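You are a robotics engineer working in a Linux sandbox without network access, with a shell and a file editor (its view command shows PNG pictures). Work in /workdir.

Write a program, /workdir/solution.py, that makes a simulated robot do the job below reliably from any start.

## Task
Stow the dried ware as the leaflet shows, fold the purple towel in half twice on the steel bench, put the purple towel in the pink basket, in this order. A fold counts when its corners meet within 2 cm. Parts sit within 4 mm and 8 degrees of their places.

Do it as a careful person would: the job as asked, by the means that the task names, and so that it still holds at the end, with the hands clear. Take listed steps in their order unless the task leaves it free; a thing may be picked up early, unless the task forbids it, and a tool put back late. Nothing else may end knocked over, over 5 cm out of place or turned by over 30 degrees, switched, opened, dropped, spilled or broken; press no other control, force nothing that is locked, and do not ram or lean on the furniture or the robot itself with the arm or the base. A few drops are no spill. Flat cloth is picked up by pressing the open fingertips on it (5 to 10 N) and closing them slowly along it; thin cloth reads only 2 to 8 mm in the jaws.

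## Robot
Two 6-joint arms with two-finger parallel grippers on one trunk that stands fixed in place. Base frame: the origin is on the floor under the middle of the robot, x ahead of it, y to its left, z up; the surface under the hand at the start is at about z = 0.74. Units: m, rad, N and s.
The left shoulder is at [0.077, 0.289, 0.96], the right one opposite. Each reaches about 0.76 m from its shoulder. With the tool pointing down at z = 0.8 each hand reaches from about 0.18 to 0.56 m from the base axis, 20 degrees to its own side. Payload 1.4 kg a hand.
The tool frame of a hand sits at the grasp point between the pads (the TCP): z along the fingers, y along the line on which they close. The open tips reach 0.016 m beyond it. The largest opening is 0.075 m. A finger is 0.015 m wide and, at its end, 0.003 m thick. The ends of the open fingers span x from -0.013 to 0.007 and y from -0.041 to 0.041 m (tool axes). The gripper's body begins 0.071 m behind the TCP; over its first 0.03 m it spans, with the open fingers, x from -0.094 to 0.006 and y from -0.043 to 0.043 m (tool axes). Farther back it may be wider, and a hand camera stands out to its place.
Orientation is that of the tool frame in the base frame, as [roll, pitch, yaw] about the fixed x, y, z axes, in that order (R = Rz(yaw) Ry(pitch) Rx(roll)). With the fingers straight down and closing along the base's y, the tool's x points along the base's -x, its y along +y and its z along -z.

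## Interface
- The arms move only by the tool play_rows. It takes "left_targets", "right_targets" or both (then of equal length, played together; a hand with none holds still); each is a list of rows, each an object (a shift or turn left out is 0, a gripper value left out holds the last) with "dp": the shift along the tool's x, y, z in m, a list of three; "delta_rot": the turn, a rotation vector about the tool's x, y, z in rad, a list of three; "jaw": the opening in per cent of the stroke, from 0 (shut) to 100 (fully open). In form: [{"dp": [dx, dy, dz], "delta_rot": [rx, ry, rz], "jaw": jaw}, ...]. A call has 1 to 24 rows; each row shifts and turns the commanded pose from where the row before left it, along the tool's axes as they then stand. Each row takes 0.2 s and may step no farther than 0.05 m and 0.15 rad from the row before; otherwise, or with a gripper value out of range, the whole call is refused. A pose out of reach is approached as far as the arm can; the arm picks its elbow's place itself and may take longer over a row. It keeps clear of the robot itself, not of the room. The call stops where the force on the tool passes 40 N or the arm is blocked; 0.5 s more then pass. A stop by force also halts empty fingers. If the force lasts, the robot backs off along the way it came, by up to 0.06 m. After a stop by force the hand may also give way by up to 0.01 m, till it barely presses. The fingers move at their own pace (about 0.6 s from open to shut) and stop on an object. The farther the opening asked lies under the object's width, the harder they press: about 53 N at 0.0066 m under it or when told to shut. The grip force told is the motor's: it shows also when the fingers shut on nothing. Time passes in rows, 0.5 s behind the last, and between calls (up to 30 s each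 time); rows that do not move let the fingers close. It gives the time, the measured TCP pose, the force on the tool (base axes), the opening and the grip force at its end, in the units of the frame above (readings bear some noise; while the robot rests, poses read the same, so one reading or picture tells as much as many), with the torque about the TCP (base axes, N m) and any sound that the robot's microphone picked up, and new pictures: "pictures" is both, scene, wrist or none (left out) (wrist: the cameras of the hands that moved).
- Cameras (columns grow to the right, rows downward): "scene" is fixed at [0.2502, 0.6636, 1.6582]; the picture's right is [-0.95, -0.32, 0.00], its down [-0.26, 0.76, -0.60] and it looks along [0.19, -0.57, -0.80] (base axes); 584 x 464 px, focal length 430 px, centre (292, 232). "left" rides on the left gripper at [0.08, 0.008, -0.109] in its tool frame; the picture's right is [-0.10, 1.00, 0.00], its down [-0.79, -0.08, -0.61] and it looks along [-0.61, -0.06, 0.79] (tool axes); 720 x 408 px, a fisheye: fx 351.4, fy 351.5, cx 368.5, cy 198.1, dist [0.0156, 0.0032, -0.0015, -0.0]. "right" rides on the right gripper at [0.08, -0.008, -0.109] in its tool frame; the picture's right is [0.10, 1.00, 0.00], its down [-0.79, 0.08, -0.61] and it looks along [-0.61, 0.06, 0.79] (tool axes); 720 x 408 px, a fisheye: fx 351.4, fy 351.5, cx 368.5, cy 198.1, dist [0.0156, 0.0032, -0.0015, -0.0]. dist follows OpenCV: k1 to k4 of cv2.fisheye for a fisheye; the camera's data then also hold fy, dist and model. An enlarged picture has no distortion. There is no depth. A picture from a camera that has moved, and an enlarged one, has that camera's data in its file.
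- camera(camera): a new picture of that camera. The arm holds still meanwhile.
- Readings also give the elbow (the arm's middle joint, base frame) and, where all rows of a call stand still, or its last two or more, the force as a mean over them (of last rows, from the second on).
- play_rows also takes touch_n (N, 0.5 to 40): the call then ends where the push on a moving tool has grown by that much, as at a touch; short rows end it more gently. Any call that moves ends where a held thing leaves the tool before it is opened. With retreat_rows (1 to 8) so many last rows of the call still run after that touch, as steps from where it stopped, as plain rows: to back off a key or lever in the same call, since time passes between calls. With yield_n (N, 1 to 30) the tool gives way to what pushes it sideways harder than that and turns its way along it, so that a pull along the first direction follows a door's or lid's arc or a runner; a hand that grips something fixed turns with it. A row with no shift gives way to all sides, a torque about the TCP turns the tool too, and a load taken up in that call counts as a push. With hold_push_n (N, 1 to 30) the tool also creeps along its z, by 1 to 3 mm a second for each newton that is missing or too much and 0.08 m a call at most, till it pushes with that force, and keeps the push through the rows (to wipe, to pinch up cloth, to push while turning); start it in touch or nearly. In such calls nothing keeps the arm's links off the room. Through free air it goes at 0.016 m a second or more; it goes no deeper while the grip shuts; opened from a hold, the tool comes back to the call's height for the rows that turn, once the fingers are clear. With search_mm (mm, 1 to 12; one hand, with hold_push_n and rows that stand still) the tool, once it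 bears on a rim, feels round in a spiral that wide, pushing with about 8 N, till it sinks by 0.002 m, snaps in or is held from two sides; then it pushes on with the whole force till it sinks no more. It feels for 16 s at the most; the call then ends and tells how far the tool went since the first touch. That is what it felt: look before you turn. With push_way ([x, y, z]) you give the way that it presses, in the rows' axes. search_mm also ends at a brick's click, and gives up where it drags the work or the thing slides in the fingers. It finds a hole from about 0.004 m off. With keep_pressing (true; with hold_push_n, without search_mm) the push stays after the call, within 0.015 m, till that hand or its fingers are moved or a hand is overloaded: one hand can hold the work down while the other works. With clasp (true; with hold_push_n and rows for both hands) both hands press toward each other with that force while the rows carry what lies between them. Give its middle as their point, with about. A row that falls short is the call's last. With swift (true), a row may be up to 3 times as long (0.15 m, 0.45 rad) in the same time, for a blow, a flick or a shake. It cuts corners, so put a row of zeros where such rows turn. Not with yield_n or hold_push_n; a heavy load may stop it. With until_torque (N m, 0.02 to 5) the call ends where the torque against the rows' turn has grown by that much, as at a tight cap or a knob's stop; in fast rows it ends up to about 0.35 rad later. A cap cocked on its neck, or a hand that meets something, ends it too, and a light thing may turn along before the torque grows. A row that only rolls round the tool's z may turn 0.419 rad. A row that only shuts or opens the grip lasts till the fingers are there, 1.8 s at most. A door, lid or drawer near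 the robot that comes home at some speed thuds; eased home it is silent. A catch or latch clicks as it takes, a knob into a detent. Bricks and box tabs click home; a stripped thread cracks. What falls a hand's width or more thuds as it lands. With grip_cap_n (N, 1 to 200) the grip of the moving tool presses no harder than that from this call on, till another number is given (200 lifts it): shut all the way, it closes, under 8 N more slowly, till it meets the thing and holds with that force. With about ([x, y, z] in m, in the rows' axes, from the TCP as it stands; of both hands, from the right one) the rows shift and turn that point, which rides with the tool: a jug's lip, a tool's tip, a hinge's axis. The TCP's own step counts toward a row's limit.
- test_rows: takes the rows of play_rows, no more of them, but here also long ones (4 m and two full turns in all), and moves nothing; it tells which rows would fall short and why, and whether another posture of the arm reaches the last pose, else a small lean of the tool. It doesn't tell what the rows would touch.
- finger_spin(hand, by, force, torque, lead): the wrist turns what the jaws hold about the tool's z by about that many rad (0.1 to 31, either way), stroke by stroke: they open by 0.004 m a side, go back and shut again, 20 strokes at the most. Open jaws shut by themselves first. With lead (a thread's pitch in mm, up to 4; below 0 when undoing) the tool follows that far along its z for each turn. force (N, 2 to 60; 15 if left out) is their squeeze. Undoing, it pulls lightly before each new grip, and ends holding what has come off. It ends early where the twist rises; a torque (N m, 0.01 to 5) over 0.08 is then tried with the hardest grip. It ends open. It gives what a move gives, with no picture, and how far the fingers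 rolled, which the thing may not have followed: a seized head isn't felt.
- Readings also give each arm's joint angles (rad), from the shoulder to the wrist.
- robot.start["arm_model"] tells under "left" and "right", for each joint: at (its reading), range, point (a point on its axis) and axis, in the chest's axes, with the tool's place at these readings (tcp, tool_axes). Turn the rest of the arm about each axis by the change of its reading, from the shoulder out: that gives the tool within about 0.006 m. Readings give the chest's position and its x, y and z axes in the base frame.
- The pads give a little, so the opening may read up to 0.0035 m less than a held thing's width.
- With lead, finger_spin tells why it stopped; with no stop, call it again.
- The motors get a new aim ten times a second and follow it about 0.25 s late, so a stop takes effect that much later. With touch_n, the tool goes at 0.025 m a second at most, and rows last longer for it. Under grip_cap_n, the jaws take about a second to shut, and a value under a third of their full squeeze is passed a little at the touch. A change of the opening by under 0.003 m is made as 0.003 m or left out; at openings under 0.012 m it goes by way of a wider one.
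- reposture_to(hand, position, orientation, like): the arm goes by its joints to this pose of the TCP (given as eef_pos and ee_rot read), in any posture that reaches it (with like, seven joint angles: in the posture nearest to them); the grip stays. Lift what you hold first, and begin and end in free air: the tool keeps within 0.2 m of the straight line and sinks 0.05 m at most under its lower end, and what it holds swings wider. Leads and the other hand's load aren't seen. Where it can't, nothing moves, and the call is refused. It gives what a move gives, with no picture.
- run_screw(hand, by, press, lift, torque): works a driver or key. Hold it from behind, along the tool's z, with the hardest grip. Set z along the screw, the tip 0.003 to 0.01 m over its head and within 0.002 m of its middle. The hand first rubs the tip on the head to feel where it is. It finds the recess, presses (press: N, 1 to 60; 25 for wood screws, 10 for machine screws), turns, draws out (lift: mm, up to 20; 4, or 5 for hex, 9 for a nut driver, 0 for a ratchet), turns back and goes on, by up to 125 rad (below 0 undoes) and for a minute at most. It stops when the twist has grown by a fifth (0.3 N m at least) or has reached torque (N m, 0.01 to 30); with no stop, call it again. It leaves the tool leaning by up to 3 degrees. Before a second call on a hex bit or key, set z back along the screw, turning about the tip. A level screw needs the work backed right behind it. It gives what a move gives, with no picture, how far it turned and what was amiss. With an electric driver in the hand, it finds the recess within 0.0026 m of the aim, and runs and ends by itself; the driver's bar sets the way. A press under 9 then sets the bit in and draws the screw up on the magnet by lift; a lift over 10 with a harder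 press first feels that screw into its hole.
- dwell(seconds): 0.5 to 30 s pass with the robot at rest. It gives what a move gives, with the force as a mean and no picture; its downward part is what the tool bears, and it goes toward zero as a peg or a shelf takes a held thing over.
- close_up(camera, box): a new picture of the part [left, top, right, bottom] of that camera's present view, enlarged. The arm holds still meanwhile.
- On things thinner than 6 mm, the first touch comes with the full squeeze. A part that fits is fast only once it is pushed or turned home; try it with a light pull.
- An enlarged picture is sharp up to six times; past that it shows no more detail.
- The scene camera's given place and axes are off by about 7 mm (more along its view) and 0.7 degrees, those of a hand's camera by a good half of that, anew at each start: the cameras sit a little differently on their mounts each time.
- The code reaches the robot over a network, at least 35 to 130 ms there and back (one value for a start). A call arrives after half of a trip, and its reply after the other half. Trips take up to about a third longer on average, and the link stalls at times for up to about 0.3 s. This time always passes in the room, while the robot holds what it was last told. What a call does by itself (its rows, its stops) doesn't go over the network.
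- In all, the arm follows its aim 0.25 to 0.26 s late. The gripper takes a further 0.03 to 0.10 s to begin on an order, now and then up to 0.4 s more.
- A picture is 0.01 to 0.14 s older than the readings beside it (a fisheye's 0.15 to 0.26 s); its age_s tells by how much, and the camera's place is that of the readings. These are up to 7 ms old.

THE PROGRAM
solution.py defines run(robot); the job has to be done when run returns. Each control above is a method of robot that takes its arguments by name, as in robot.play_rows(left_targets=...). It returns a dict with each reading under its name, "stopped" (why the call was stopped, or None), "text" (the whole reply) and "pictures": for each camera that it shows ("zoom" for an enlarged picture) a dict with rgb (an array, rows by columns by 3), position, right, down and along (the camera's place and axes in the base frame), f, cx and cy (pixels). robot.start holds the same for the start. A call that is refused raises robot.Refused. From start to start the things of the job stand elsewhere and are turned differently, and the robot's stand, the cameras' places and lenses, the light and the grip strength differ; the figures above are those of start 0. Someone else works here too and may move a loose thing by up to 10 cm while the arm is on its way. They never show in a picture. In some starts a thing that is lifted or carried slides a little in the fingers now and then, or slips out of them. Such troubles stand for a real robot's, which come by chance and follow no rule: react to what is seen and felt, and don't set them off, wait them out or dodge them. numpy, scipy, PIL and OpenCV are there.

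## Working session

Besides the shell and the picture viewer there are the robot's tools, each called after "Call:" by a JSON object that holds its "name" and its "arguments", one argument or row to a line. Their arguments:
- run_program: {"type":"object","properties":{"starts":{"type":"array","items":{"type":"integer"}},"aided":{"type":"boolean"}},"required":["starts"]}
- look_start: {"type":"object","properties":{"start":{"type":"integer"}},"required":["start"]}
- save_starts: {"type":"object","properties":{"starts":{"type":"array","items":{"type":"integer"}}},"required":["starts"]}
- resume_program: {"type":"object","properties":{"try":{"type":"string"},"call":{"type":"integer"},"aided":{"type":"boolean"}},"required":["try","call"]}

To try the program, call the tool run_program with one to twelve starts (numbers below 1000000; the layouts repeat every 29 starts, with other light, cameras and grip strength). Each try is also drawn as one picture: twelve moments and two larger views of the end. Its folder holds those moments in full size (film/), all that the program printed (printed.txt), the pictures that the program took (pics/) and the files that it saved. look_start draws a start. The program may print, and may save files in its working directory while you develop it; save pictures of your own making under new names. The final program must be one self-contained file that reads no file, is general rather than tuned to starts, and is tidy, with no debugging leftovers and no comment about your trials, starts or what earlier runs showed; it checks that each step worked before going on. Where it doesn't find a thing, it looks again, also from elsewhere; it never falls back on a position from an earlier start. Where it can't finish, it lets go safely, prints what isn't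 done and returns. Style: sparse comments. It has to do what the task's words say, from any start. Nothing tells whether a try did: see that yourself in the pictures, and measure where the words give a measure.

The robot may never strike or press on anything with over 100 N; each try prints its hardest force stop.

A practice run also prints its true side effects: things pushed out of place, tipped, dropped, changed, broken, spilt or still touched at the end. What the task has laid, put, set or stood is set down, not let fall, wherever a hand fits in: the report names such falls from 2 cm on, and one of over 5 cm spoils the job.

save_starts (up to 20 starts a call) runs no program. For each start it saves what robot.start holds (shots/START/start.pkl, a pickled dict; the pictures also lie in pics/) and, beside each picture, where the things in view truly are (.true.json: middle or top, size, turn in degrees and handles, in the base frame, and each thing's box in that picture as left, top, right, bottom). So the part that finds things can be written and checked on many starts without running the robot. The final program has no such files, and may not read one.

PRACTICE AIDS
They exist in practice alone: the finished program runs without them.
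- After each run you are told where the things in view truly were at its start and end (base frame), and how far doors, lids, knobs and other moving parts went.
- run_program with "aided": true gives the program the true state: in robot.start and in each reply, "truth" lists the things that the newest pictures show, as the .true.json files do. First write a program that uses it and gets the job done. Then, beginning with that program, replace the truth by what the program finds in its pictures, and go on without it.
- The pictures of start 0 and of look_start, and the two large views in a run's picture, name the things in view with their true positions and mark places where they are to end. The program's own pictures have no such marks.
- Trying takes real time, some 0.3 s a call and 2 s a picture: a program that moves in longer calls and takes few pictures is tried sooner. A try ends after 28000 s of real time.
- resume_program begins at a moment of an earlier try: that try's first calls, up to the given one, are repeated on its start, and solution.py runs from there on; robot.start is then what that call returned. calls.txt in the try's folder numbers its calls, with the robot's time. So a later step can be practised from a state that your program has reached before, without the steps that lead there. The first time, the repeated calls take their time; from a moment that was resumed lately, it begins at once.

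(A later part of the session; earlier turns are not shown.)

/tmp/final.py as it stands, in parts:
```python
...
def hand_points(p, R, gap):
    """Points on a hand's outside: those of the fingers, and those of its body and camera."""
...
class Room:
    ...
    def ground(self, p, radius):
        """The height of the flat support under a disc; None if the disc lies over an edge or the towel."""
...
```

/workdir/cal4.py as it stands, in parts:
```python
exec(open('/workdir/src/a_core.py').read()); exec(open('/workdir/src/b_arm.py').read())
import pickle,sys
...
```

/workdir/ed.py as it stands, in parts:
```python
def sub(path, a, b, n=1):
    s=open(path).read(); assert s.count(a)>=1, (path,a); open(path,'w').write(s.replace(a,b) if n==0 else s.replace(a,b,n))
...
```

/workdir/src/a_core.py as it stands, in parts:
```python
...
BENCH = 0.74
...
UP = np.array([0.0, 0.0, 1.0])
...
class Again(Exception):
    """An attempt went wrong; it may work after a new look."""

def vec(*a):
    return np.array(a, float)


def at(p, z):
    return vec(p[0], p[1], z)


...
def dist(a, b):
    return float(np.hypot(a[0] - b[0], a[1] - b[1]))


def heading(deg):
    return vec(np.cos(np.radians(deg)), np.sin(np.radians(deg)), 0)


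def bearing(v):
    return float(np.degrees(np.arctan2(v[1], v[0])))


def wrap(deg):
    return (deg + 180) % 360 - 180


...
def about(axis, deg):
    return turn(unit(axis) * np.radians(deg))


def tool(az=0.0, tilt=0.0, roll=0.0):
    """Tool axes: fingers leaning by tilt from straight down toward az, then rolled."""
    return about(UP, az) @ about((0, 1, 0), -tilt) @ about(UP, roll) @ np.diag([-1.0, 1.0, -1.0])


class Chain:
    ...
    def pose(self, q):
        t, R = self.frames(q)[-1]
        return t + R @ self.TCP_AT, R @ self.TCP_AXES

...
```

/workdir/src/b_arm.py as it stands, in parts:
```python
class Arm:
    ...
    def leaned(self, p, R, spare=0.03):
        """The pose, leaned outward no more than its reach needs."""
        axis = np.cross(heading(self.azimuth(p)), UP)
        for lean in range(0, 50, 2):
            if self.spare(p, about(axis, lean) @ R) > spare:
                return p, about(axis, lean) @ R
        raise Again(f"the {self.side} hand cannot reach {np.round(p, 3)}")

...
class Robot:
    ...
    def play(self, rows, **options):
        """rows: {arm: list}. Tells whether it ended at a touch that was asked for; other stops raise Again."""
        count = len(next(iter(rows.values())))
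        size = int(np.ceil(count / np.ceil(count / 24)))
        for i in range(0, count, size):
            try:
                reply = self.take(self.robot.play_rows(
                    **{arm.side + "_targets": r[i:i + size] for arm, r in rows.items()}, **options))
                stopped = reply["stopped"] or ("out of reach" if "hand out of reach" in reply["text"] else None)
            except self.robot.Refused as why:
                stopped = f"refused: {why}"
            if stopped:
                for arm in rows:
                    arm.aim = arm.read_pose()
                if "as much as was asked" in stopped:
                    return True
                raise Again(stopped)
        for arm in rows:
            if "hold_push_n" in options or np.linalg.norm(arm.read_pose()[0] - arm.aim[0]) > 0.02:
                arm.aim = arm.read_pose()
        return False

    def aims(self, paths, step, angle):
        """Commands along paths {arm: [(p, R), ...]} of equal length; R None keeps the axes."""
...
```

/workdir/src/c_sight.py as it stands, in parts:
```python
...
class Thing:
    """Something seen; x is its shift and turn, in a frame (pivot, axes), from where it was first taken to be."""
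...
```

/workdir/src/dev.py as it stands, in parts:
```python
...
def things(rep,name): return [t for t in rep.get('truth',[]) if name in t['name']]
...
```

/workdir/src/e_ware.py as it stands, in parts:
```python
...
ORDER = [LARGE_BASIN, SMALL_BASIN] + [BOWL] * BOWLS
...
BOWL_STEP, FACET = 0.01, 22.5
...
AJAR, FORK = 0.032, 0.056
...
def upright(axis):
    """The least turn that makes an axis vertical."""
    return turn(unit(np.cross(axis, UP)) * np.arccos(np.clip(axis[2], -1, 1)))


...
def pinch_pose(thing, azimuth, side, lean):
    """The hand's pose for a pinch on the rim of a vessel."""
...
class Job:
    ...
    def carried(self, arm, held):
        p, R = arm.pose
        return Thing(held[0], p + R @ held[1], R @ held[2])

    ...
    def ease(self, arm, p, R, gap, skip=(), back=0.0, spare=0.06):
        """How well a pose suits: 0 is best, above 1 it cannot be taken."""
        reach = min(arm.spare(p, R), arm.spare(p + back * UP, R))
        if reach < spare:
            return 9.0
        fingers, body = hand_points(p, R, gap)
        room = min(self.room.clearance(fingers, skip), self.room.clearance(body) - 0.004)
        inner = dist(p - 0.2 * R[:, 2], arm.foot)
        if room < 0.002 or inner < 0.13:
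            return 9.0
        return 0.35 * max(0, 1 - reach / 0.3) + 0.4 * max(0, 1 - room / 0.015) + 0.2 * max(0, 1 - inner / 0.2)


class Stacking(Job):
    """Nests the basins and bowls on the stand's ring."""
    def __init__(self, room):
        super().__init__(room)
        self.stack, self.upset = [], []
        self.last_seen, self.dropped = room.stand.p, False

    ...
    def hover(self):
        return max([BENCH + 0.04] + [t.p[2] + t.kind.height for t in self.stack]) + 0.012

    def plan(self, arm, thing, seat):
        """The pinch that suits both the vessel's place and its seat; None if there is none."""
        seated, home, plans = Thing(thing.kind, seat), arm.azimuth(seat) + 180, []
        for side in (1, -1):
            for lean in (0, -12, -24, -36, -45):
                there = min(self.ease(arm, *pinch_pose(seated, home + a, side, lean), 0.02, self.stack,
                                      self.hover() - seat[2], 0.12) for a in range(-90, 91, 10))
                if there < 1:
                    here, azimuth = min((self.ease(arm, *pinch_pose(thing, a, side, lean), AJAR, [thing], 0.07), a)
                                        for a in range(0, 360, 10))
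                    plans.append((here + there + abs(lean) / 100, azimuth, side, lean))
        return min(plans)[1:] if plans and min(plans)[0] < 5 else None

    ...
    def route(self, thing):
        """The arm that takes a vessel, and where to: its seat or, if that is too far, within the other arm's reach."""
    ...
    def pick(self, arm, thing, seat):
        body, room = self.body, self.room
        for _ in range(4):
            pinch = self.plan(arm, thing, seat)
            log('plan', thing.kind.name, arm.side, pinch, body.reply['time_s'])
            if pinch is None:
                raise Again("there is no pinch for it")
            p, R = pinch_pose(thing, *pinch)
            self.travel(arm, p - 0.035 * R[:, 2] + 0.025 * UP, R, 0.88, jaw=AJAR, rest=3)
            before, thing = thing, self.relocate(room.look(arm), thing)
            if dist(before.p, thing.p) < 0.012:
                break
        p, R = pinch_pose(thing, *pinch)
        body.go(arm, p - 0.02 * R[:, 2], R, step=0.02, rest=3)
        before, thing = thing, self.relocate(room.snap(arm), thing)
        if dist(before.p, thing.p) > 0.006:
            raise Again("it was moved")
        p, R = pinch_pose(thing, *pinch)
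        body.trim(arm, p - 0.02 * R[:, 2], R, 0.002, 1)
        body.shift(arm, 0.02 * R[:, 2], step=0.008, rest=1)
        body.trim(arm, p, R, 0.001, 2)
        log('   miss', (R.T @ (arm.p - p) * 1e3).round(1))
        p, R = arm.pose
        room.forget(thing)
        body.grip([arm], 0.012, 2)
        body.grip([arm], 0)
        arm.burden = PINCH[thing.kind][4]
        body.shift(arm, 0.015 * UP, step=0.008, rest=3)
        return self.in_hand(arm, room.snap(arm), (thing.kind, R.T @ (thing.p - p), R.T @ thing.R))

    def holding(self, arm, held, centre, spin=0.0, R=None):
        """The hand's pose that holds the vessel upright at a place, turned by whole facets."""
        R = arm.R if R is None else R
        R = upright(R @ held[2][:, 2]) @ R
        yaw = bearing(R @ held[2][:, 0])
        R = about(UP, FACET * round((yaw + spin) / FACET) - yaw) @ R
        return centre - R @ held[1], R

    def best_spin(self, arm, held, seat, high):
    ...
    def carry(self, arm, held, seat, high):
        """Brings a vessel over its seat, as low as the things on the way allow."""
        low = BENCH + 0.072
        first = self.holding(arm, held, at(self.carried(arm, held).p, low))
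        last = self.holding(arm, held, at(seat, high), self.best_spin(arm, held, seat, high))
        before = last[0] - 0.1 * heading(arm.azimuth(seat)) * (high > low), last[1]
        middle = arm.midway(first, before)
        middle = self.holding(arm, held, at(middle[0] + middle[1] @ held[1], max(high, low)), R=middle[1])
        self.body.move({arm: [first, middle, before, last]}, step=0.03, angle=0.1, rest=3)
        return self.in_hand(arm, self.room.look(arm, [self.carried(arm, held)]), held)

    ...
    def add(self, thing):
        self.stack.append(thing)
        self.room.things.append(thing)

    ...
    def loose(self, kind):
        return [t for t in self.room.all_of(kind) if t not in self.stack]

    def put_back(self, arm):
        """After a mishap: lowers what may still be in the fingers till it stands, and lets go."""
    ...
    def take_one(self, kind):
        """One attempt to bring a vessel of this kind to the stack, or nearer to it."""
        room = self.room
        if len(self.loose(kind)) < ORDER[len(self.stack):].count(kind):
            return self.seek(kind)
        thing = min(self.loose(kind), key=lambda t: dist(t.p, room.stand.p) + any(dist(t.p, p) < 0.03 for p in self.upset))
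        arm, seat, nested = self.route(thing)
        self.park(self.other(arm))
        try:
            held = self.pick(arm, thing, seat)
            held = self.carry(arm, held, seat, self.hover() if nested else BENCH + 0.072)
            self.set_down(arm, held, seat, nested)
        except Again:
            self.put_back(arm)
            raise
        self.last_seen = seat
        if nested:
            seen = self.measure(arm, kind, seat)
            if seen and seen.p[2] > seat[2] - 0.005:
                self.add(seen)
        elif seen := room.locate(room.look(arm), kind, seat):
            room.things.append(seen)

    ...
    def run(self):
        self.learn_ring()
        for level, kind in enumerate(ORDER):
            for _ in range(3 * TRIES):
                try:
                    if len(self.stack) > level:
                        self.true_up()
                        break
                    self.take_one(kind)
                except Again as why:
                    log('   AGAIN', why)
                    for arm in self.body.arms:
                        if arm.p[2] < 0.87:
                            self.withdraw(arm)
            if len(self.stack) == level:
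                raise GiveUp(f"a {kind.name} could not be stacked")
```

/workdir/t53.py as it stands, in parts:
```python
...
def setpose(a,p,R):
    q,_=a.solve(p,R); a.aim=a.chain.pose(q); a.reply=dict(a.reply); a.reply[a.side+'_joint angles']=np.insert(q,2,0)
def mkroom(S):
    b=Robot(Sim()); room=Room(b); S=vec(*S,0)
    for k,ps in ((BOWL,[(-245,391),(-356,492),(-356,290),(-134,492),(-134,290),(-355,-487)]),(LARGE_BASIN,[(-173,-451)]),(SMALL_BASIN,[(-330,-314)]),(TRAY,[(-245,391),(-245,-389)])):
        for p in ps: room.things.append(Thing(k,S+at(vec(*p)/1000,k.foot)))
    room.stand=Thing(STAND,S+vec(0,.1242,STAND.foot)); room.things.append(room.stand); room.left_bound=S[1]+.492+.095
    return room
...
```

```bash
cd /workdir && cat ed.py && python3 - <<'E'
from ed import sub
sub('src/a_core.py','''def vec(*a):''','''class OutOfReach(Again):
    """An arm cannot take a pose."""


def vec(*a):''')
sub('src/b_arm.py','''raise Again(f"the {self.side} hand cannot reach''','''raise OutOfReach(f"the {self.side} hand cannot reach''')
sub('src/b_arm.py','''                raise Again(stopped)''','''                raise (OutOfReach if "reach" in stopped else Again)(stopped)''')
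sub('src/e_ware.py','''        return 0.35 * max(0, 1 - reach / 0.3) + 0.4 * max(0, 1 - room / 0.015) + 0.2 * max(0, 1 - inner / 0.2)''',
'''        trunk = np.maximum(body[:, 0] - 0.15, np.abs(body[:, 1]) - 0.24).min()
        return np.dot((0.35, 0.4, 0.2, 0.9), np.maximum(0, 1 - vec(reach / 0.3, room / 0.015, inner / 0.2, trunk / 0.03)))''')
sub('src/e_ware.py','''        self.stack, self.upset = [], []''','''        self.stack, self.upset, self.failed, self.pinch = [], [], [], None''')
sub('src/e_ware.py','''                    here, azimuth = min((self.ease(arm, *pinch_pose(thing, a, side, lean), AJAR, [thing], 0.07), a)
                                        for a in range(0, 360, 10))''','''                    failed = [a for p, (a, s, _) in self.failed if s == side and dist(p, thing.p) < 0.03]
                    here, azimuth = min((self.ease(arm, *pinch_pose(thing, a, side, lean), AJAR, [thing], 0.07)
                                         + sum(abs(wrap(a - b)) < 35 for b in failed), a) for a in range(0, 360, 10))''')
sub('src/e_ware.py','''                raise Again("there is no pinch for it")
''','''                raise Again("there is no pinch for it")
            self.pinch = thing.p, pinch
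''')
sub('src/e_ware.py','''        except Again:
            self.put_back(arm)
            raise''','''        except Again as why:
            self.failed += [self.pinch] * isinstance(why, OutOfReach)
            self.put_back(arm)
            raise''')
sub('src/e_ware.py','''    def holding(self, arm, held, centre, spin=0.0, R=None):
        """The hand's pose that holds the vessel upright at a place, turned by whole facets."""
        R = arm.R if R is None else R
        R = upright(R @ held[2][:, 2]) @ R
        yaw = bearing(R @ held[2][:, 0])
        R = about(UP, FACET * round((yaw + spin) / FACET) - yaw) @ R
        return centre - R @ held[1], R
''','''    def level(self, held, centre, R):
        """The hand's pose that holds the vessel upright at a place."""
        R = upright(R @ held[2][:, 2]) @ R
        return centre - R @ held[1], R

    def holding(self, arm, held, centre, spin=0.0):
        """The same, with the vessel turned by whole facets."""
        R = self.level(held, centre, arm.R)[1]
        yaw = bearing(R @ held[2][:, 0])
        return self.level(held, centre, about(UP, FACET * round((yaw + spin) / FACET) - yaw) @ R)
''')
sub('src/e_ware.py','''        first = self.holding(arm, held, at(self.carried(arm, held).p, low))''','''        first = self.level(held, at(self.carried(arm, held).p, low), arm.R)''')
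sub('src/e_ware.py','''        middle = self.holding(arm, held, at(middle[0] + middle[1] @ held[1], max(high, low)), R=middle[1])''','''        middle = self.level(held, at(middle[0] + middle[1] @ held[1], max(high, low)), middle[1])''')
E
cat > t54.py <<'E'
from t53 import *
rng=np.random.default_rng(int(sys.argv[1])); bad=0; n=0; T=time.time()
while time.time()-T<float(sys.argv[2]):
    S=[(.595,-.131),(.645,-.081),(.595,-.081),(.595,-.181),(.645,-.031),(.645,-.131)][rng.integers(6)]
    room=mkroom(S); st=Stacking(room); b=room.body; level=rng.integers(8); kind=ORDER[level]
    for k in ORDER[:level]:
        room.things.remove(min(st.loose(k),key=lambda t:dist(t.p,room.stand.p))); st.add(Thing(k,st.seat()))
    t=min(st.loose(kind),key=lambda t:dist(t.p,room.stand.p)); moved=rng.random()<.6
    if moved:
        room.things.remove(t)
        for _ in range(50):
            p=t.p+heading(rng.uniform(0,360))*rng.uniform(.03,.1)
            z=room.ground(p,kind.discs[-1][0])
            if z and all(dist(p,o.p)>o.kind.radius+kind.radius+.003 for o in room.things if o.kind.discs): t=Thing(kind,at(p,z)); break
        room.things.append(t)
    t=room.things[room.things.index(t)]=Thing(kind,t.p,about(UP,rng.uniform(0,360))); n+=1
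    try:
        a,seat,nested=st.route(t); pinch=st.plan(a,t,seat)
        p,R=pinch_pose(t,*pinch); body=hand_points(p,R,.03)[1]; trunk=np.maximum(body[:,0],np.abs(body[:,1])-.09).min()
        for st0 in ((vec(.26,.33*a.sign,.97),tool()),):
            setpose(a,*st0); b.aims({a:[(at(p,.88),R),(p,R)]},.035,.12)
        held=(kind,R.T@(t.p-p),R.T@t.R); setpose(a,p+.015*UP,R); room.things.remove(t)
        b.move=lambda paths,step,angle,rest:b.aims(paths,step,angle); st.in_hand=lambda *a:None; room.look=lambda *a:None
        st.carry(a,held,seat,st.hover() if nested else BENCH+.072)
        if trunk<.178 or not nested: print(S,level,t.p.round(3),moved,a.side,pinch,'trunk %.3f'%trunk,nested)
    except (Again,GiveUp) as e: bad+=1; print('BAD',S,level,t.p.round(3),moved,a.side,pinch,repr(e))
print(n,bad)
E
python3 t54.py 1 100 > /tmp/a.txt & python3 t54.py 2 100 > /tmp/b.txt; wait; cat /tmp/a.txt /tmp/b.txt | sort | uniq | head -70
```

```text
def sub(path, a, b, n=1):
    s=open(path).read(); assert s.count(a)>=1, (path,a); open(path,'w').write(s.replace(a,b) if n==0 else s.replace(a,b,n))
def between(path, a, b, new):
    s=open(path).read(); i=s.index(a); j=len(s) if b is None else s.index(b,i); open(path,'w').write(s[:i]+new+s[j:])Traceback (most recent call last):
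  File "/workdir/t54.py", line 16, in <module>
    t=room.things[room.things.index(t)]=Thing(kind,t.p,about(UP,rng.uniform(0,360))); n+=1
                  ~~~~~~~~~~~~~~~~~^^^
ValueError: <off.Thing object at 0x7ff5495d7a10> is not in list
Traceback (most recent call last):
  File "/workdir/t54.py", line 16, in <module>
    t=room.things[room.things.index(t)]=Thing(kind,t.p,about(UP,rng.uniform(0,360))); n+=1
                  ~~~~~~~~~~~~~~~~~^^^
ValueError: <off.Thing object at 0x7f624334b110> is not in list
```

```bash
cd /workdir && sed -i 's/^    t=room.things\[room.things.index(t)\]=Thing(kind,t.p,about(UP,rng.uniform(0,360))); n+=1/    room.things.remove(t); t=Thing(kind,t.p,about(UP,rng.uniform(0,360))); room.things.append(t); n+=1/' t54.py && python3 t54.py 1 100 > /tmp/a.txt & (cd /workdir; sleep 1; python3 t54.py 2 100 > /tmp/b.txt); wait; cat /tmp/a.txt /tmp/b.txt | sort | uniq | head -70
```

```text
61 0
63 0
```

```bash
cd /workdir && head -12 runs/083_start130/log.txt | cut -c1-300; ls runs/083_start130/pics | head -30; cat mont.py; python3 - <<'E'
from mont import mont
import glob,cv2
fs=sorted(glob.glob('runs/083_start130/pics/*_right.png'))[:6]
import numpy as np
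ims=[cv2.imread(f) for f in fs]
cv2.imwrite('/tmp/m.png',np.vstack([np.hstack(ims[i:i+2]) for i in (0,2,4)]))
print(fs)
E
```

```text
left off [ 0.03 -0.48  0.08 -1.96 -1.51  1.59] foot [-2.6  0.7  4.9] [-0.02 -0.56] mount [-4.7 -3.8  1.4] [ 0.01 -0.13 -0.02] sag [0.08 0.14 0.38]
right off [ 0.01 -0.39 -0.01  0.28  0.29 -0.25] foot [1.9 0.5 2.3] [-0.01 -0.7 ] mount [ 5.3 -2.2 -2.5] [ 0.16  0.17 -0.2 ] sag [0.08 0.14 0.45]
l:fbbbbbts r:f l:fbbbbbts r:f l:fbbbbts r:f l:fbbbbts r:f l:fbbts r:ft
[('bowl', 353, 206), ('bowl', 242, 308), ('bowl', 242, 105), ('bowl', 465, 307), ('bowl', 464, 104), ('tray', 353, 205), ('stand', 598, -62)]
   measure l 0.03 [-9.9  2.5] z 8.3 tilt 0.3  
   found [ 0.3031 -0.5336  0.7236] 8.435763970138519
plan large basin right (40, 1, 0) 117.8
   moved 165.7 tilt 5.0
plan large basin right (70, 1, 0) 124.7
   moved 3.4 tilt 1.8
   moved 12.0 tilt 7.5
   AGAIN it was moved
000_left.json
000_left.png
000_right.json
000_right.png
000_scene.json
000_scene.png
002_left.json
002_left.png
003_right.json
003_right.png
006_left.json
006_left.png
007_right.json
007_right.png
010_left.json
010_left.png
011_right.json
011_right.png
014_left.json
014_left.png
015_right.json
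015_right.png
018_left.json
018_left.png
019_right.json
019_right.png
023_left.json
023_left.png
027_left.json
027_left.png
import sys, cv2, numpy as np
def mont(files, cols, scale=1.0, labels=None, gamma=1.0):
    ims=[]
    for i,f in enumerate(files):
        im=cv2.imread(f) if isinstance(f,str) else f.copy()
        if gamma!=1: im=(255*(im/255.)**gamma).astype(np.uint8)
        if scale!=1: im=cv2.resize(im,None,fx=scale,fy=scale,interpolation=cv2.INTER_AREA if scale<1 else cv2.INTER_CUBIC)
        lab=labels[i] if labels else (f[-30:] if isinstance(f,str) else str(i))
        cv2.putText(im,lab,(3,14),0,0.45,(0,255,255),1)
        ims.append(im)
    h=max(i.shape[0] for i in ims); w=max(i.shape[1] for i in ims)
    rows=(len(ims)+cols-1)//cols
    out=np.zeros((rows*h,cols*w,3),np.uint8)
    for k,i in enumerate(ims): out[k//cols*h:k//cols*h+i.shape[0],k%cols*w:k%cols*w+i.shape[1]]=i
    return out
if __name__=='__main__':
    cv2.imwrite(sys.argv[1],mont(sys.argv[4:],int(sys.argv[2]),float(sys.argv[3])))
['runs/083_start130/pics/000_right.png', 'runs/083_start130/pics/003_right.png', 'runs/083_start130/pics/007_right.png', 'runs/083_start130/pics/011_right.png', 'runs/083_start130/pics/015_right.png', 'runs/083_start130/pics/019_right.png']
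```

View /tmp/m.png

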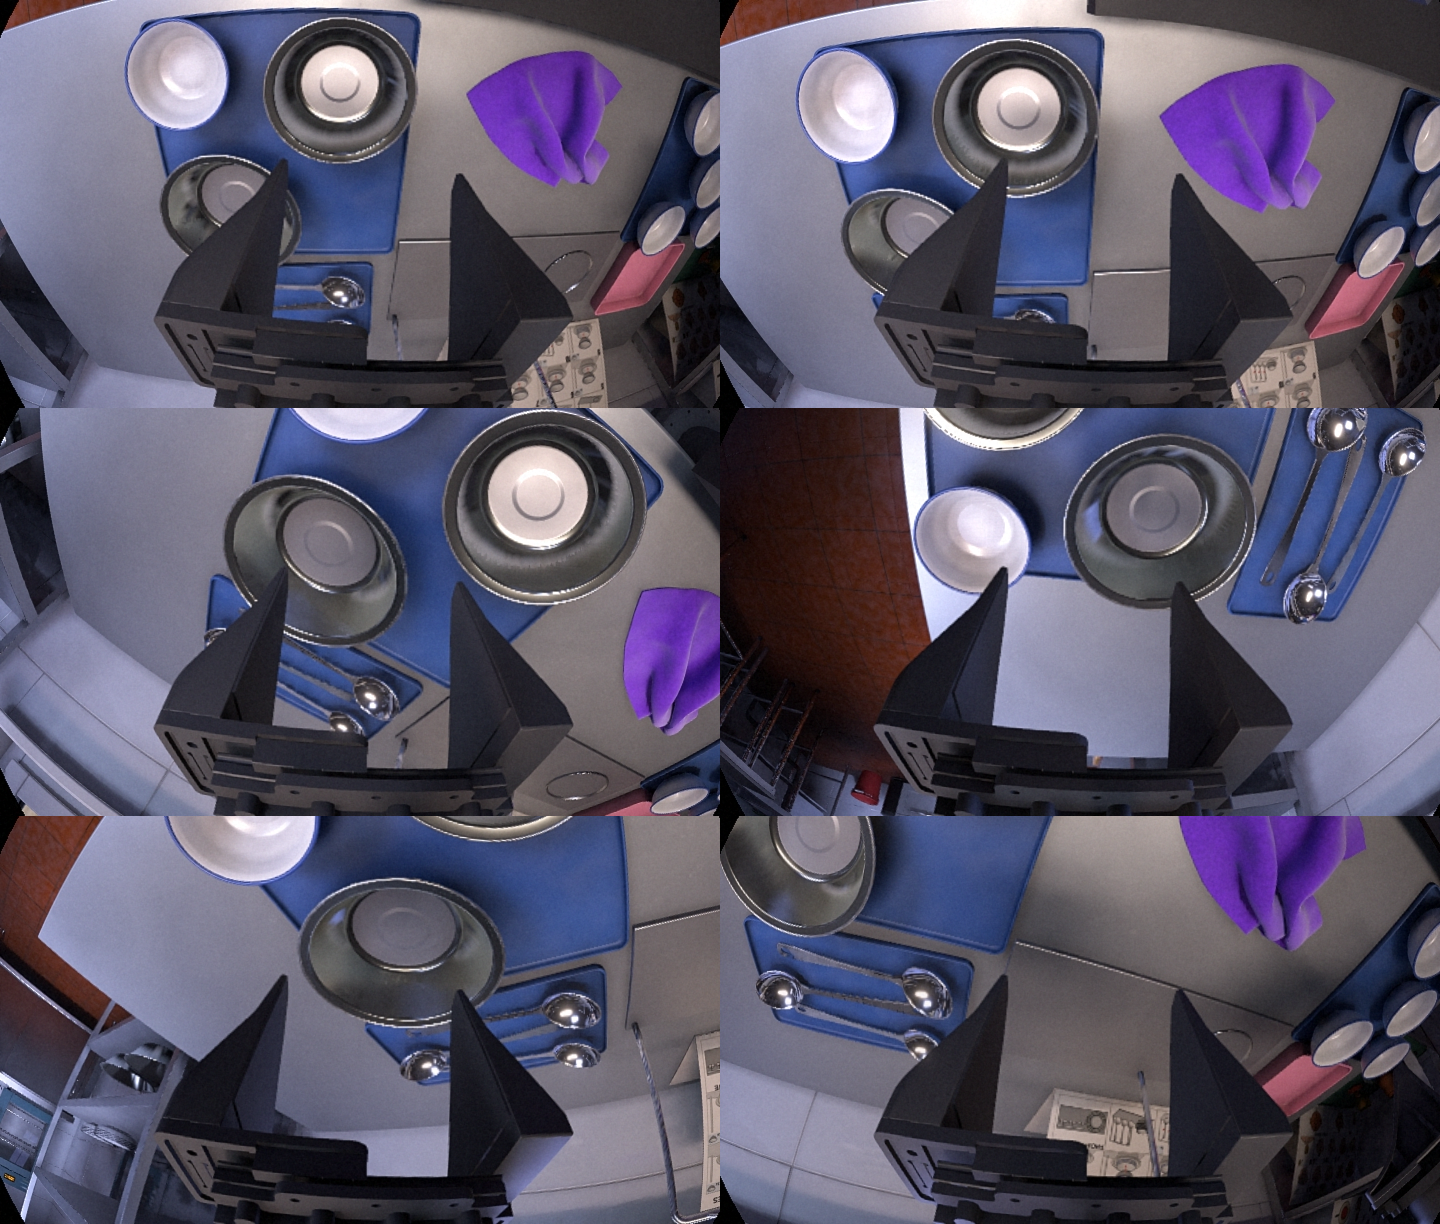

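```bash
cd /workdir && cat src/c_sight.py
```

```text
# How red, green and blue change from the inside of an edge to its outside.
ANY, BRIGHTER, DARKER = vec(0, 0, 0), vec(0.33, 0.33, 0.33), vec(-0.33, -0.33, -0.33)
INTO_BLUE, OUT_OF_BLUE = vec(-1.3, 0, 0.8), vec(1.3, 0, -0.8)


def wire(points, sense=ANY, tube=0.0):
    """Outline rows (point, tangent, sense, tube radius) along a chain of points, the inside to its left."""
    a, b = np.asarray(points[:-1], float), np.asarray(points[1:], float)
    return np.c_[(a + b) / 2, unit(b - a), np.tile(np.r_[sense, tube], (len(a), 1))]


def line(a, b, sense=ANY, tube=0.0, step=0.012):
    return wire(np.linspace(a, b, max(1, round(np.linalg.norm(np.subtract(b, a)) / step)) + 1), sense, tube)


def rod(a, b, tube, step=0.012):
    return np.r_[line(a, b, ANY, tube, step), line(b, a, ANY, tube, step)]


def circle(radius, z, sense=ANY, tube=0.0, count=48):
    a = np.linspace(0, 2 * np.pi, count + 1)
    r = radius / np.cos(np.pi / count)
    return wire(np.c_[r * np.cos(a), r * np.sin(a), np.full(len(a), z)], sense, tube)


def oblong(length, width, z, corner, sense=ANY, tube=0.0, step=0.015):
    x, y = length / 2, width / 2
    ends = [((x, corner - y), (x, y - corner)), ((x - corner, y), (corner - x, y)),
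            ((-x, y - corner), (-x, corner - y)), ((corner - x, -y), (x - corner, -y))]
    return np.concatenate([line(at(a, z), at(b, z), sense, tube, step) for a, b in ends])


def finger_outline(gap):
    rows = []
    for s in (1, -1):
        points = (FINGER + vec(0, gap / 2, 0)) * (1, s, 1)
        rows += [line(a, b, BRIGHTER, step=0.003) for a, b in zip(points[::s][:-1], points[::s][1:])]
    return np.concatenate(rows)


FINGER = np.array([[77, 168, -400], [73, 114, -260], [64, 66, -120], [64, 41, 20], [52, 25, 160], [52, 0, 160],
                   [-51, 0, 160], [-153, 0, 60], [-388, 0, -300]]) * 1e-4
FINGER_HULL = np.r_[FINGER, np.array([[8, 21, -52], [8, 24, -68], [8, 0, -72], [-60, 0, -68], [-30, 22, -68]]) * 1e-3]
PALM_HULL = np.array([[x, y, z] for x in (0.006, -0.1) for y in (-0.052, 0.052) for z in (-0.068, -0.13)])


class Kind:
    """A sort of thing: its outline about the middle of its foot, the finer one that shows from close by,
    and the discs (radius, height) by which it hides others."""

    def __init__(self, name, outline, foot=BENCH, discs=(), detail=None, size=(0, 0)):
        self.name, self.outline, self.foot, self.discs = name, outline, foot, discs
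        self.detail = outline if detail is None else detail
        self.radius, self.height = discs[0] if discs else size


def basin(name, radius, height, floor):
    """A steel basin shows both sides of its rim's bead, its flange's inner edge and rings on its floor."""
    flange = circle(radius - 0.0098, height - 0.002)
    outline = np.r_[circle(radius, height, BRIGHTER, -0.0012), circle(radius, height, DARKER, 0.0012, 24),
                    flange[::2], circle(floor, 0.0014, DARKER)]
    detail = np.r_[circle(radius, height, ANY, -0.0012), circle(radius, height, ANY, 0.0012), flange, circle(floor, 0.0014),
                   circle(1.113 * floor, 0.0052)[::2], circle(0.44 * floor, 0.0014)[::2], circle(0.531 * floor, 0.0014)[::2]]
    return Kind(name, outline, TRAY_FLOOR, ((radius + 0.001, height + 0.001), (0.75 * radius, height / 2), (floor, 0)), detail)


def moved(rows, p, R):
    return np.c_[p + rows[:, :3] @ R.T, rows[:, 3:6] @ R.T, rows[:, 6:]]


def cup_outline(count):
    return moved(circle(CUP_RADIUS, 0, count=count), CUP_AT, CUP_AXES)


def ladle_outline(step):
    corners = np.r_[HANDLE * (1, -1, 1), HANDLE[::-1]]
    a = np.linspace(0, 2 * np.pi, round(0.08 / step) + 1)
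    handle = [line(p, q, step=step) for p, q in zip(corners[:-1], corners[1:])]
    handle.append(wire(np.c_[0.008 * np.cos(a), 0.0046 * np.sin(a), 0 * a]))
    return np.r_[moved(np.concatenate(handle), HOLE, HANDLE_AXES), cup_outline(round(0.3 / step))]


TRAY_FLOOR = BENCH + 0.004
BOWL = Kind("bowl", circle(0.0582, 0.0525, INTO_BLUE), TRAY_FLOOR, ((0.061, 0.053), (0.053, 0.03), (0.036, 0.008)),
            circle(0.0593, 0.0525, INTO_BLUE, -0.001, 96))
SMALL_BASIN = basin("small basin", 0.0777, 0.0493, 0.0439)
LARGE_BASIN = basin("large basin", 0.0916, 0.0546, 0.0513)
RING = Kind("ring", np.r_[circle(0.0572, 0.0075, DARKER), circle(0.0615, 0.0085, BRIGHTER)])
# The stand's axes have their origin in the ring.
POSTS = [(vec(0.075, y, 0.01), vec(0.075, y, 0.26)) for y in (-0.102, -0.337)]
RAIL = vec(0.075, -0.116, 0.275), vec(0.075, -0.323, 0.275)
PEGS = [(vec(0.075, y, 0.275), vec(0.019, y, 0.281)) for y in (-0.137, -0.217, -0.297)]
STAND = Kind("stand", np.concatenate([RING.outline, *[rod(a, b, 0.005, 0.018) for a, b in (*POSTS, RAIL)],
                                      *[rod(0.8 * a + 0.2 * b, b, 0.002, 0.007) for a, b in PEGS],
                                      line((-0.0988, 0.09, 0.003), (-0.0988, -0.34, 0.003), BRIGHTER, step=0.015)]))
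# A ladle's axes are those in which it lies, with the origin under its cup and x toward its hole.
CUP_AT, CUP_AXES, CUP_RADIUS = vec(0, 0, 0.0232), about((0, 1, 0), 20.5), 0.0361
HOLE, HANDLE_AXES = vec(0.2063, 0, 0.003), about((0, 1, 0), 2.7)
HANDLE = np.array([[-168, 80, 0], [-158, 50, 0], [-95, 51, 0], [-70, 65, 0], [-45, 86, 0], [-25, 99, 0], [-8, 104, 0],
                   [8, 101, 0], [12.3, 75, 0], [14.1, 25, 0]]) * (1e-3, 1e-4, 0)
CUP = Kind("cup", cup_outline(32))
LADLE = Kind("ladle", ladle_outline(0.012), TRAY_FLOOR, detail=ladle_outline(0.004), size=(0.037, 0.036))
TRAY = Kind("tray", oblong(0.33, 0.31, 0.006, 0.02, OUT_OF_BLUE, 0.005))
ON_BENCH, ROUND = vec(0.1, 0.1, 0.0005, 1e-5, 1e-5, 0.3), vec(0.1, 0.1, 0.0005, 1e-5, 1e-5, 1e-5)
LOOSE = vec(0.1, 0.1, 0.02, 0.06, 0.06, 1e-5)


class Thing:
    """Something seen; x is its shift and turn, in a frame (pivot, axes), from where it was first taken to be."""

    def __init__(self, kind, p, R=None, spread=ROUND, frame=None):
        self.kind, self.outline, self.landmark = kind, kind.outline, True
        self.base = np.asarray(p, float), np.eye(3) if R is None else R
        self.origin, self.axes = frame or (self.base[0], np.eye(3))
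        self.x, self.mean, self.spread = np.zeros(6), np.zeros(6), spread

    @property
    def pivot(self):
        return self.origin + self.axes @ self.x[:3]

    @property
    def p(self):
        return self.pivot + turn(self.axes @ self.x[3:]) @ (self.base[0] - self.origin)

    @property
    def R(self):
        return turn(self.axes @ self.x[3:]) @ self.base[1]

    @property
    def tilt(self):
        return np.degrees(np.arccos(min(self.R[2, 2], 1)))

    @property
    def twists(self):
        return twists(self.pivot, self.axes)

    def point(self, *local):
        return self.p + self.R @ vec(*local)


def tints(rgb):
    """Red and blue against green, as logarithms, less the camera's cast, which the grey things show."""
    r, g, b = np.moveaxis(np.log(cv2.GaussianBlur(rgb, (0, 0), 1).astype(np.float32) + 4), -1, 0)
    red, blue = r - g, b - g
    grey = (g > 3.7) & (np.maximum(r, b) < 5.5) & (abs(red - blue) < 0.55) & (abs(red + blue) < 0.3)
    return [tint - np.median(np.r_[tint[grey], 0]) for tint in (red, blue)]


def purple(rgb):
    """Where the towel shows; seen at a slant, it has a pale sheen."""
    red, blue = tints(rgb)
    deep = ndimage.binary_opening((red > 0.18) & (blue > 0.42) & (blue > red + 0.1), np.ones((3, 3)))
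    pale = ndimage.binary_closing((red > 0.03) & (red + blue > 0.28) & (blue > red - 0.12), np.ones((5, 5)))
    return ndimage.binary_dilation(deep, iterations=20, mask=ndimage.binary_erosion(pale, np.ones((5, 5)), border_value=1))


def pink(rgb):
    red, blue = tints(rgb)
    return ndimage.binary_opening((red > 0.28) & (red > blue + 0.1) & (blue > -0.04) & (rgb[..., 0] > 35), np.ones((3, 3)))


def grid(*ranges):
    """All mixes of up to six ranges (half width, step) as rows of shift and turn."""
    axes = [np.arange(-round(r[0] / r[1]), round(r[0] / r[1]) + 1) * r[1] if r else [0.0] for r in ranges]
    return np.stack(np.meshgrid(*axes, *[[0.0]] * (6 - len(axes)), indexing="ij"), -1).reshape(-1, 6)


def twists(p, R=np.eye(3)):
    """Velocity at the origin and spin for shifts along, and turns about, the axes R at p."""
    return np.block([[R, np.cross(p, R.T).T], [np.zeros((3, 3)), R]])


class View(Camera):
    """A hand's picture; x is the slack in the arm's joints when it was taken."""

    SLACK = np.radians([0.12, 0.1, 0.12, 0.2, 0.15, 0.15])

    def __init__(self, data, arm):
        super().__init__(data)
        self.arm, self.q, self.gap = arm, arm.q, arm.gap
        self.load = arm.chain.load(self.q, arm.burden)
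        self.x, self.mean, self.spread = np.zeros(6), np.zeros(6), self.SLACK
        self.zoom = self.f[0] / 351
        self.grain = max(1.0, self.zoom / 2)
        self.image = cv2.GaussianBlur(self.rgb.astype(np.float32), (0, 0), 0.7 * self.grain)
        self.marks, self.maps = {}, {}
        self.update()
        self.mask()

    def update(self):
        arm = self.arm
        frames = arm.chain.frames(self.q + arm.bent(self.load, self.x))
        t, R = frames[-1]
        self.hand = p, R = arm.placed(t + R @ Chain.TCP_AT, R @ Chain.TCP_AXES)
        mp, mR = arm.camera_in_hand()
        self.p, self.R = p + R @ mp, R @ mR
        points, axes = arm.placed(np.array([t + r @ c for (t, r), c in zip(frames, Chain.AXIS_AT)]),
                                  np.array([r @ a for (_, r), a in zip(frames, arm.chain.axes)]).T)
        joints = np.r_[np.cross(points, axes.T).T, axes]
        self.twists = np.c_[joints, twists(arm.foot + arm.x[6:9])[:, :5], twists(self.p, R),
                            joints[:, 1:4] * self.load[1:4], joints]

    def mask(self, margin=4):
        """Works out which pixels the gripper leaves clear."""
        clear = np.ones(self.rgb.shape[:2], np.uint8)
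        for hull in [(FINGER_HULL + vec(0, self.gap / 2, 0)) * (1, s, 1) for s in (1, -1)] + [PALM_HULL]:
            points = np.concatenate([(hull[:, None] * t + hull * (1 - t)).reshape(-1, 3) for t in (0.25, 0.5, 1)])
            pixels = self.project(self.hand[0] + points @ self.hand[1].T).clip(-5000, 5000)
            cv2.fillConvexPoly(clear, cv2.convexHull(pixels.astype(np.int32)), 0)
        if self.dist is not None:
            rows, columns = np.indices(clear.shape)
            clear[np.hypot(columns - self.centre[0], rows - self.centre[1]) > 385] = 0
        self.room = cv2.distanceTransform(np.pad(clear, 1), cv2.DIST_L2, 3)[1:-1, 1:-1] / self.zoom - margin

    def shed(self):
        """Frees the picture; the traced edges stay."""
        self.data = self.rgb = self.image = self.room = self.maps = None

    def frame_of(self, thing):
        return self.hand if thing.kind is FINGERS else (thing.p, thing.R)

    def edges(self, thing, rows):
        """Where outline rows lie in the room, as this camera sees them."""
        p, R = self.frame_of(thing)
        P, T = p + rows[:, :3] @ R.T, rows[:, 3:6] @ R.T
        return P + rows[:, 9:] * unit(np.cross(P - self.p, T)), T

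    def hidden(self, P, things):
        out = np.zeros(len(P), bool)
        for thing in things:
            eye, local = (self.p - thing.p) @ thing.R, (P - thing.p) @ thing.R
            for radius, z in thing.kind.discs:
                t = (z - eye[2]) / np.minimum(local[:, 2] - eye[2], -1e-6)
                out |= (t > 0) & (t < 1) & (np.linalg.norm((eye + t[:, None] * (local - eye))[:, :2], axis=1) < radius + 0.003)
        return out

    def edge_map(self, sense, tolerance):
        """At half size and for 16 directions: how clear an edge of this sense lies within tolerance."""
        key = (*sense, tolerance)
        if key not in self.maps:
            small = cv2.GaussianBlur(cv2.resize(self.image, None, fx=0.5, fy=0.5, interpolation=cv2.INTER_AREA),
                                     (0, 0), 0.5 * self.grain)
            level = cv2.blur(small, (5, 5)) + 15
            slope = (cv2.Sobel(small, -1, 1, 0) + 1j * cv2.Sobel(small, -1, 0, 1)) / (8 * level)
            g = slope @ sense.astype(np.float32) if sense.any() else np.sqrt((slope ** 2).mean(-1))
            strength = np.abs(g) ** 2 / (np.abs(g) ** 2 + 0.035 ** 2)
            size = 1 + 2 * round(tolerance * self.zoom / 2)
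            disc = cv2.getStructuringElement(cv2.MORPH_ELLIPSE, (size, size))
            layers = []
            for a in np.arange(16) * np.pi / 8:
                c = np.cos(np.angle(g) - a)
                layers.append(cv2.dilate((255 * strength * (c.clip(0) if sense.any() else c) ** 12).astype(np.uint8), disc))
            self.maps[key] = np.array(layers)
        return self.maps[key]

    def tried(self, thing, rows, trials):
        """Pixels and directions of outline rows for each trial (shift, turn) of a thing."""
        P, T = self.edges(thing, rows)
        R = Rotation.from_rotvec(trials[:, 3:] @ thing.axes.T).as_matrix().transpose(0, 2, 1)
        moved = thing.pivot + trials[:, None, :3] @ thing.axes.T + (P - thing.pivot) @ R
        u = self.project(moved)
        return u, unit(self.project(moved + 1e-4 * T @ R) - u)

    def sharpness(self, thing, rows, trials):
        """For each trial: how steeply the picture changes across the outline, from 0 to 1."""
        if "slopes" not in self.maps:
            level = np.log(self.image + 15) * self.grain / 8
            self.maps["slopes"] = cv2.Sobel(level, -1, 1, 0), cv2.Sobel(level, -1, 0, 1)
        u, t = self.tried(thing, rows, trials)
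        g = sample(self.maps["slopes"][1], u) * t[..., :1] - sample(self.maps["slopes"][0], u) * t[..., 1:]
        m = np.where(rows[:, 6:9].any(1), (g * rows[:, 6:9]).sum(-1).clip(0), np.sqrt((g ** 2).mean(-1)))
        return (m / (m + 0.04)).mean(1)

    def polish(self, thing, others=(), first=1500):
        """Searches a thing's spread for the sharpest fit of its fine outline; gives how far that fit stands out."""
        chance, spread = np.random.default_rng(0), thing.spread
        for count in (first, *[250] * 9):
            rows = self.visible(thing, others, thing.kind.detail)
            if len(rows) < 0.17 * len(thing.kind.detail):
                return 0.0
            trials = np.r_[np.zeros((1, 6)), chance.normal(size=(count, 6)) * spread]
            score = np.concatenate([self.sharpness(thing, rows, part) for part in np.array_split(trials, count // 800 + 1)])
            best = (300 * score - (((thing.x + trials - thing.mean) / thing.spread) ** 2).sum(1) / 2).argmax()
            thing.x = thing.x + trials[best]
            spread = spread * (0.4 if count == first else 0.7)
        around = chance.normal(size=(100, 6)) * (0.008, 0.008, 0.008, 0, 0, 0)
        return score[best] - np.median(self.sharpness(thing, rows, around))

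    def votes(self, thing, trials, tolerance=3, most=48, least=0.4):
        """For each trial (shift, turn) of a thing: the share of its outline that lies on edges."""
        rows = thing.outline[::int(np.ceil(len(thing.outline) / most))]
        out = []
        for part in np.array_split(trials, len(trials) // 2000 + 1):
            u, t = self.tried(thing, rows, part)
            way = np.round(np.arctan2(t[..., 0], -t[..., 1]) * 8 / np.pi).astype(int) % 16
            x, y = np.moveaxis(u.clip(0, self.size - 1).astype(int), -1, 0)
            seen = self.sees(u) & ((self.room[y, x] > 0) | (thing.kind is FINGERS))
            score = np.zeros(seen.shape)
            for sense in np.unique(rows[:, 6:9], axis=0):
                k = (rows[:, 6:9] == sense).all(1)
                score[:, k] = self.edge_map(sense, tolerance)[way[:, k], y[:, k] // 2, x[:, k] // 2] / 255
            out.append((score * seen).sum(1) / np.maximum(seen.sum(1) + 0.08 * len(rows), least * len(rows)))
        return np.concatenate(out)

    def visible(self, thing, others=(), rows=None):
        """The rows of a thing's outline that this picture can show."""
        rows = thing.outline if rows is None else rows
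        P, _ = self.edges(thing, rows)
        u = self.project(P)
        seen = self.sees(u, 4)
        if thing.kind is not FINGERS:
            seen &= (sample(self.room, u) > 0) & ~self.hidden(P, [o for o in others if o is not thing])
            for radius, z in thing.kind.discs[:1]:
                eye, local = (self.p - thing.p) @ thing.R, rows[:, :3]
                cross = eye + (z - eye[2]) / np.minimum(local[:, 2:] - eye[2], -1e-6) * (local - eye)
                seen &= (local[:, 2] > z - 0.01) | (np.linalg.norm(cross[:, :2], axis=1) < radius - 0.012)
        return rows[seen]

    def profiles(self, thing, reach, others=()):
        """Edge strength across each visible outline point, at half-pixel steps out to reach."""
        rows = self.visible(thing, others)
        P, T = self.edges(thing, rows)
        u = self.project(P)
        t = unit(self.project(P + 1e-4 * T) - u)
        n = t[:, ::-1] * (-1, 1)
        half = int(np.ceil(2 * reach * self.zoom / self.grain)) + 2
        steps = np.arange(-half, half + 1) * 0.5 * self.grain
        along = vec(-2, -1, 0, 1, 2)[:, None] * self.grain
        shades = sample(self.image, u[:, None, None] + steps[:, None, None] * n[:, None, None]
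                        + along * t[:, None, None]).mean(2)
        slope = (shades[:, 2:] - shades[:, :-2]) / (ndimage.uniform_filter1d(shades, 17, axis=1)[:, 1:-1] + 15)
        sense = rows[:, None, 6:9]
        score = np.where(sense.any(-1), (slope * sense).sum(-1), np.sqrt((slope ** 2).mean(-1)))
        return rows, u, n, steps[1:-1], score

    def trace(self, thing, reach, others=()):
        """The edges found near a thing's outline, and how many were looked for."""
        rows, u, n, steps, score = self.profiles(thing, reach, others)
        a, b, c = score[:, :-2], score[:, 1:-1], score[:, 2:]
        worth = np.where((b >= a) & (b > c) & (b > 0.018), b / (np.abs(b) + 0.15), 0)
        worth = worth * np.exp(-(steps[1:-1] / (reach * self.zoom)) ** 2)
        i, k = np.arange(len(u)), worth.argmax(1)
        a, b, c, found = a[i, k], b[i, k], c[i, k], worth[i, k] > 0
        offset = steps[k + 1] + 0.25 * self.grain * (a - c) / np.minimum(a - 2 * b + c, -1e-9)
        return (rows[found], (u + offset[:, None] * n)[found], n[found]), len(rows)

    def misfit(self, thing, marks):
        """Misfit of traced edges (fisheye pixels) and its change with the thing's motion."""
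        rows, u, n = marks
        P, _ = self.edges(thing, rows)
        seen = self.project(P + np.r_[np.zeros((1, 3)), 1e-5 * np.eye(3)][:, None])
        across = ((seen - u) * n).sum(-1) / self.zoom
        g = (across[1:] - across[0]).T / 1e-5
        return across[0], np.c_[g, np.cross(P, g)]

    def normal_equations(self, thing, marks, scale):
        r, W = self.misfit(thing, marks)
        w = 1 / (1 + (r / scale) ** 2) ** 2 / (0.25 * max(scale, 1) ** 2) / (1 + len(r) / 12)
        return W.T @ (W * w[:, None]), W.T @ (r * w)

    def fit(self, thing, reaches=(8, 4, 2, 2), others=()):
        """Fits one thing to this picture; gives the share of its visible outline that agrees, and that size."""
        for reach in reaches:
            marks, count = self.trace(thing, reach, others)
            for _ in range(2):
                A, b = self.normal_equations(thing, marks, 0.6 * reach)
                T = thing.twists * thing.spread
                thing.x -= thing.spread * np.linalg.solve(T.T @ A @ T + np.eye(6),
                                                          T.T @ b + (thing.x - thing.mean) / thing.spread)
        return self.agreement(thing, others)

    def agreement(self, thing, others=()):
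        marks, count = self.trace(thing, 2, others)
        return (np.abs(self.misfit(thing, marks)[0]) < 1).sum() / max(count, 1), count / len(thing.outline)

    def spot(self, kind, around, span, spread, others=(), step=0.006, heights=None, turns=None, R=None, most=8):
        """Things of a kind within span of a place, each fitted to this picture: (agreement, thing), best first."""
        probe = Thing(kind, around, R)
        trials = grid((span, step), (span, step), heights, None, None, turns)
        places = probe.p + trials[:, :3]
        trials = trials[(np.linalg.norm(places - self.p, axis=1) < 0.75) & self.sees(self.project(places), -80 * self.zoom)]
        if not len(trials):
            return []
        score, found = self.votes(probe, trials, 4, 32), []
        for _ in range(most):
            if score.max() < 0.3:
                break
            best = trials[score.argmax()]
            thing = Thing(kind, around, R, spread)
            thing.x, thing.mean = best.copy(), best * (1, 1, 0, 0, 0, 1)
            share, seen = self.fit(thing, others=others)
            share *= min(1, seen / 0.55)
            score[np.linalg.norm(trials[:, :2] - best[:2], axis=1) < (0.06 if share > 0.85 else 0.02)] = 0
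            found.append((share, thing))
        found.sort(key=lambda f: -f[0])
        return [f for i, f in enumerate(found) if all(dist(f[1].p, g[1].p) > 0.03 for g in found[:i])]

    def align(self, things, others, doubt):
        """Turns the camera, by up to doubt (rad), till known things lie on their edges."""
        parts = []
        for thing in things:
            rows = self.visible(thing, others)
            P, T = self.edges(thing, rows)
            parts.append(np.c_[P - self.p, T, rows[:, 6:9], np.zeros(len(P))])
        rows = np.concatenate(parts + [np.zeros((0, 10))])
        if len(rows) < 20:
            return
        whole = Thing(Kind("all", rows), self.p, spread=np.r_[[0.2 * doubt] * 3, [doubt] * 3])
        trials = grid(None, None, None, *[(doubt, 0.012)] * 3)
        score = self.votes(whole, trials, 4, 120, 0.8) * (1 - 0.05 * (trials ** 2).sum(1) / doubt ** 2)
        whole.x = trials[score.argmax()].copy()
        self.fit(whole, (8, 5, 3, 2) if doubt > 0.03 else (5, 3, 2))
        self.p, self.R = self.p - whole.R.T @ whole.x[:3], whole.R.T @ self.R


FINGERS = Kind("fingers", None)


def adjust(views, scales=(1.0, 1.0)):
    """Fits the arms' calibrations and the things' places to all traced edges at once."""
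    blocks = list(dict.fromkeys([b for view in views for b in (view.arm, view, *view.marks)]))
    ends = np.cumsum([len(b.x) for b in blocks])
    index = {b: np.arange(end - len(b.x), end) for b, end in zip(blocks, ends)}
    for scale in scales:
        H = np.eye(ends[-1])
        g = np.concatenate([(b.x - b.mean) / b.spread for b in blocks])
        for view in views:
            view.update()
            for thing, marks in view.marks.items():
                A, b = view.normal_equations(thing, marks, scale)
                T = np.c_[-view.twists, thing.twists] * np.r_[view.arm.spread, view.spread, thing.spread]
                if thing.kind is FINGERS:
                    T[:, :11] = T[:, 17:] = 0
                i = np.r_[index[view.arm], index[view], index[thing]]
                H[np.ix_(i, i)] += T.T @ A @ T
                g[i] += T.T @ b
        step = np.linalg.solve(H, g)
        for b in blocks:
            b.x = b.x - b.spread * step[index[b]]
    for view in views:
        view.update()
```

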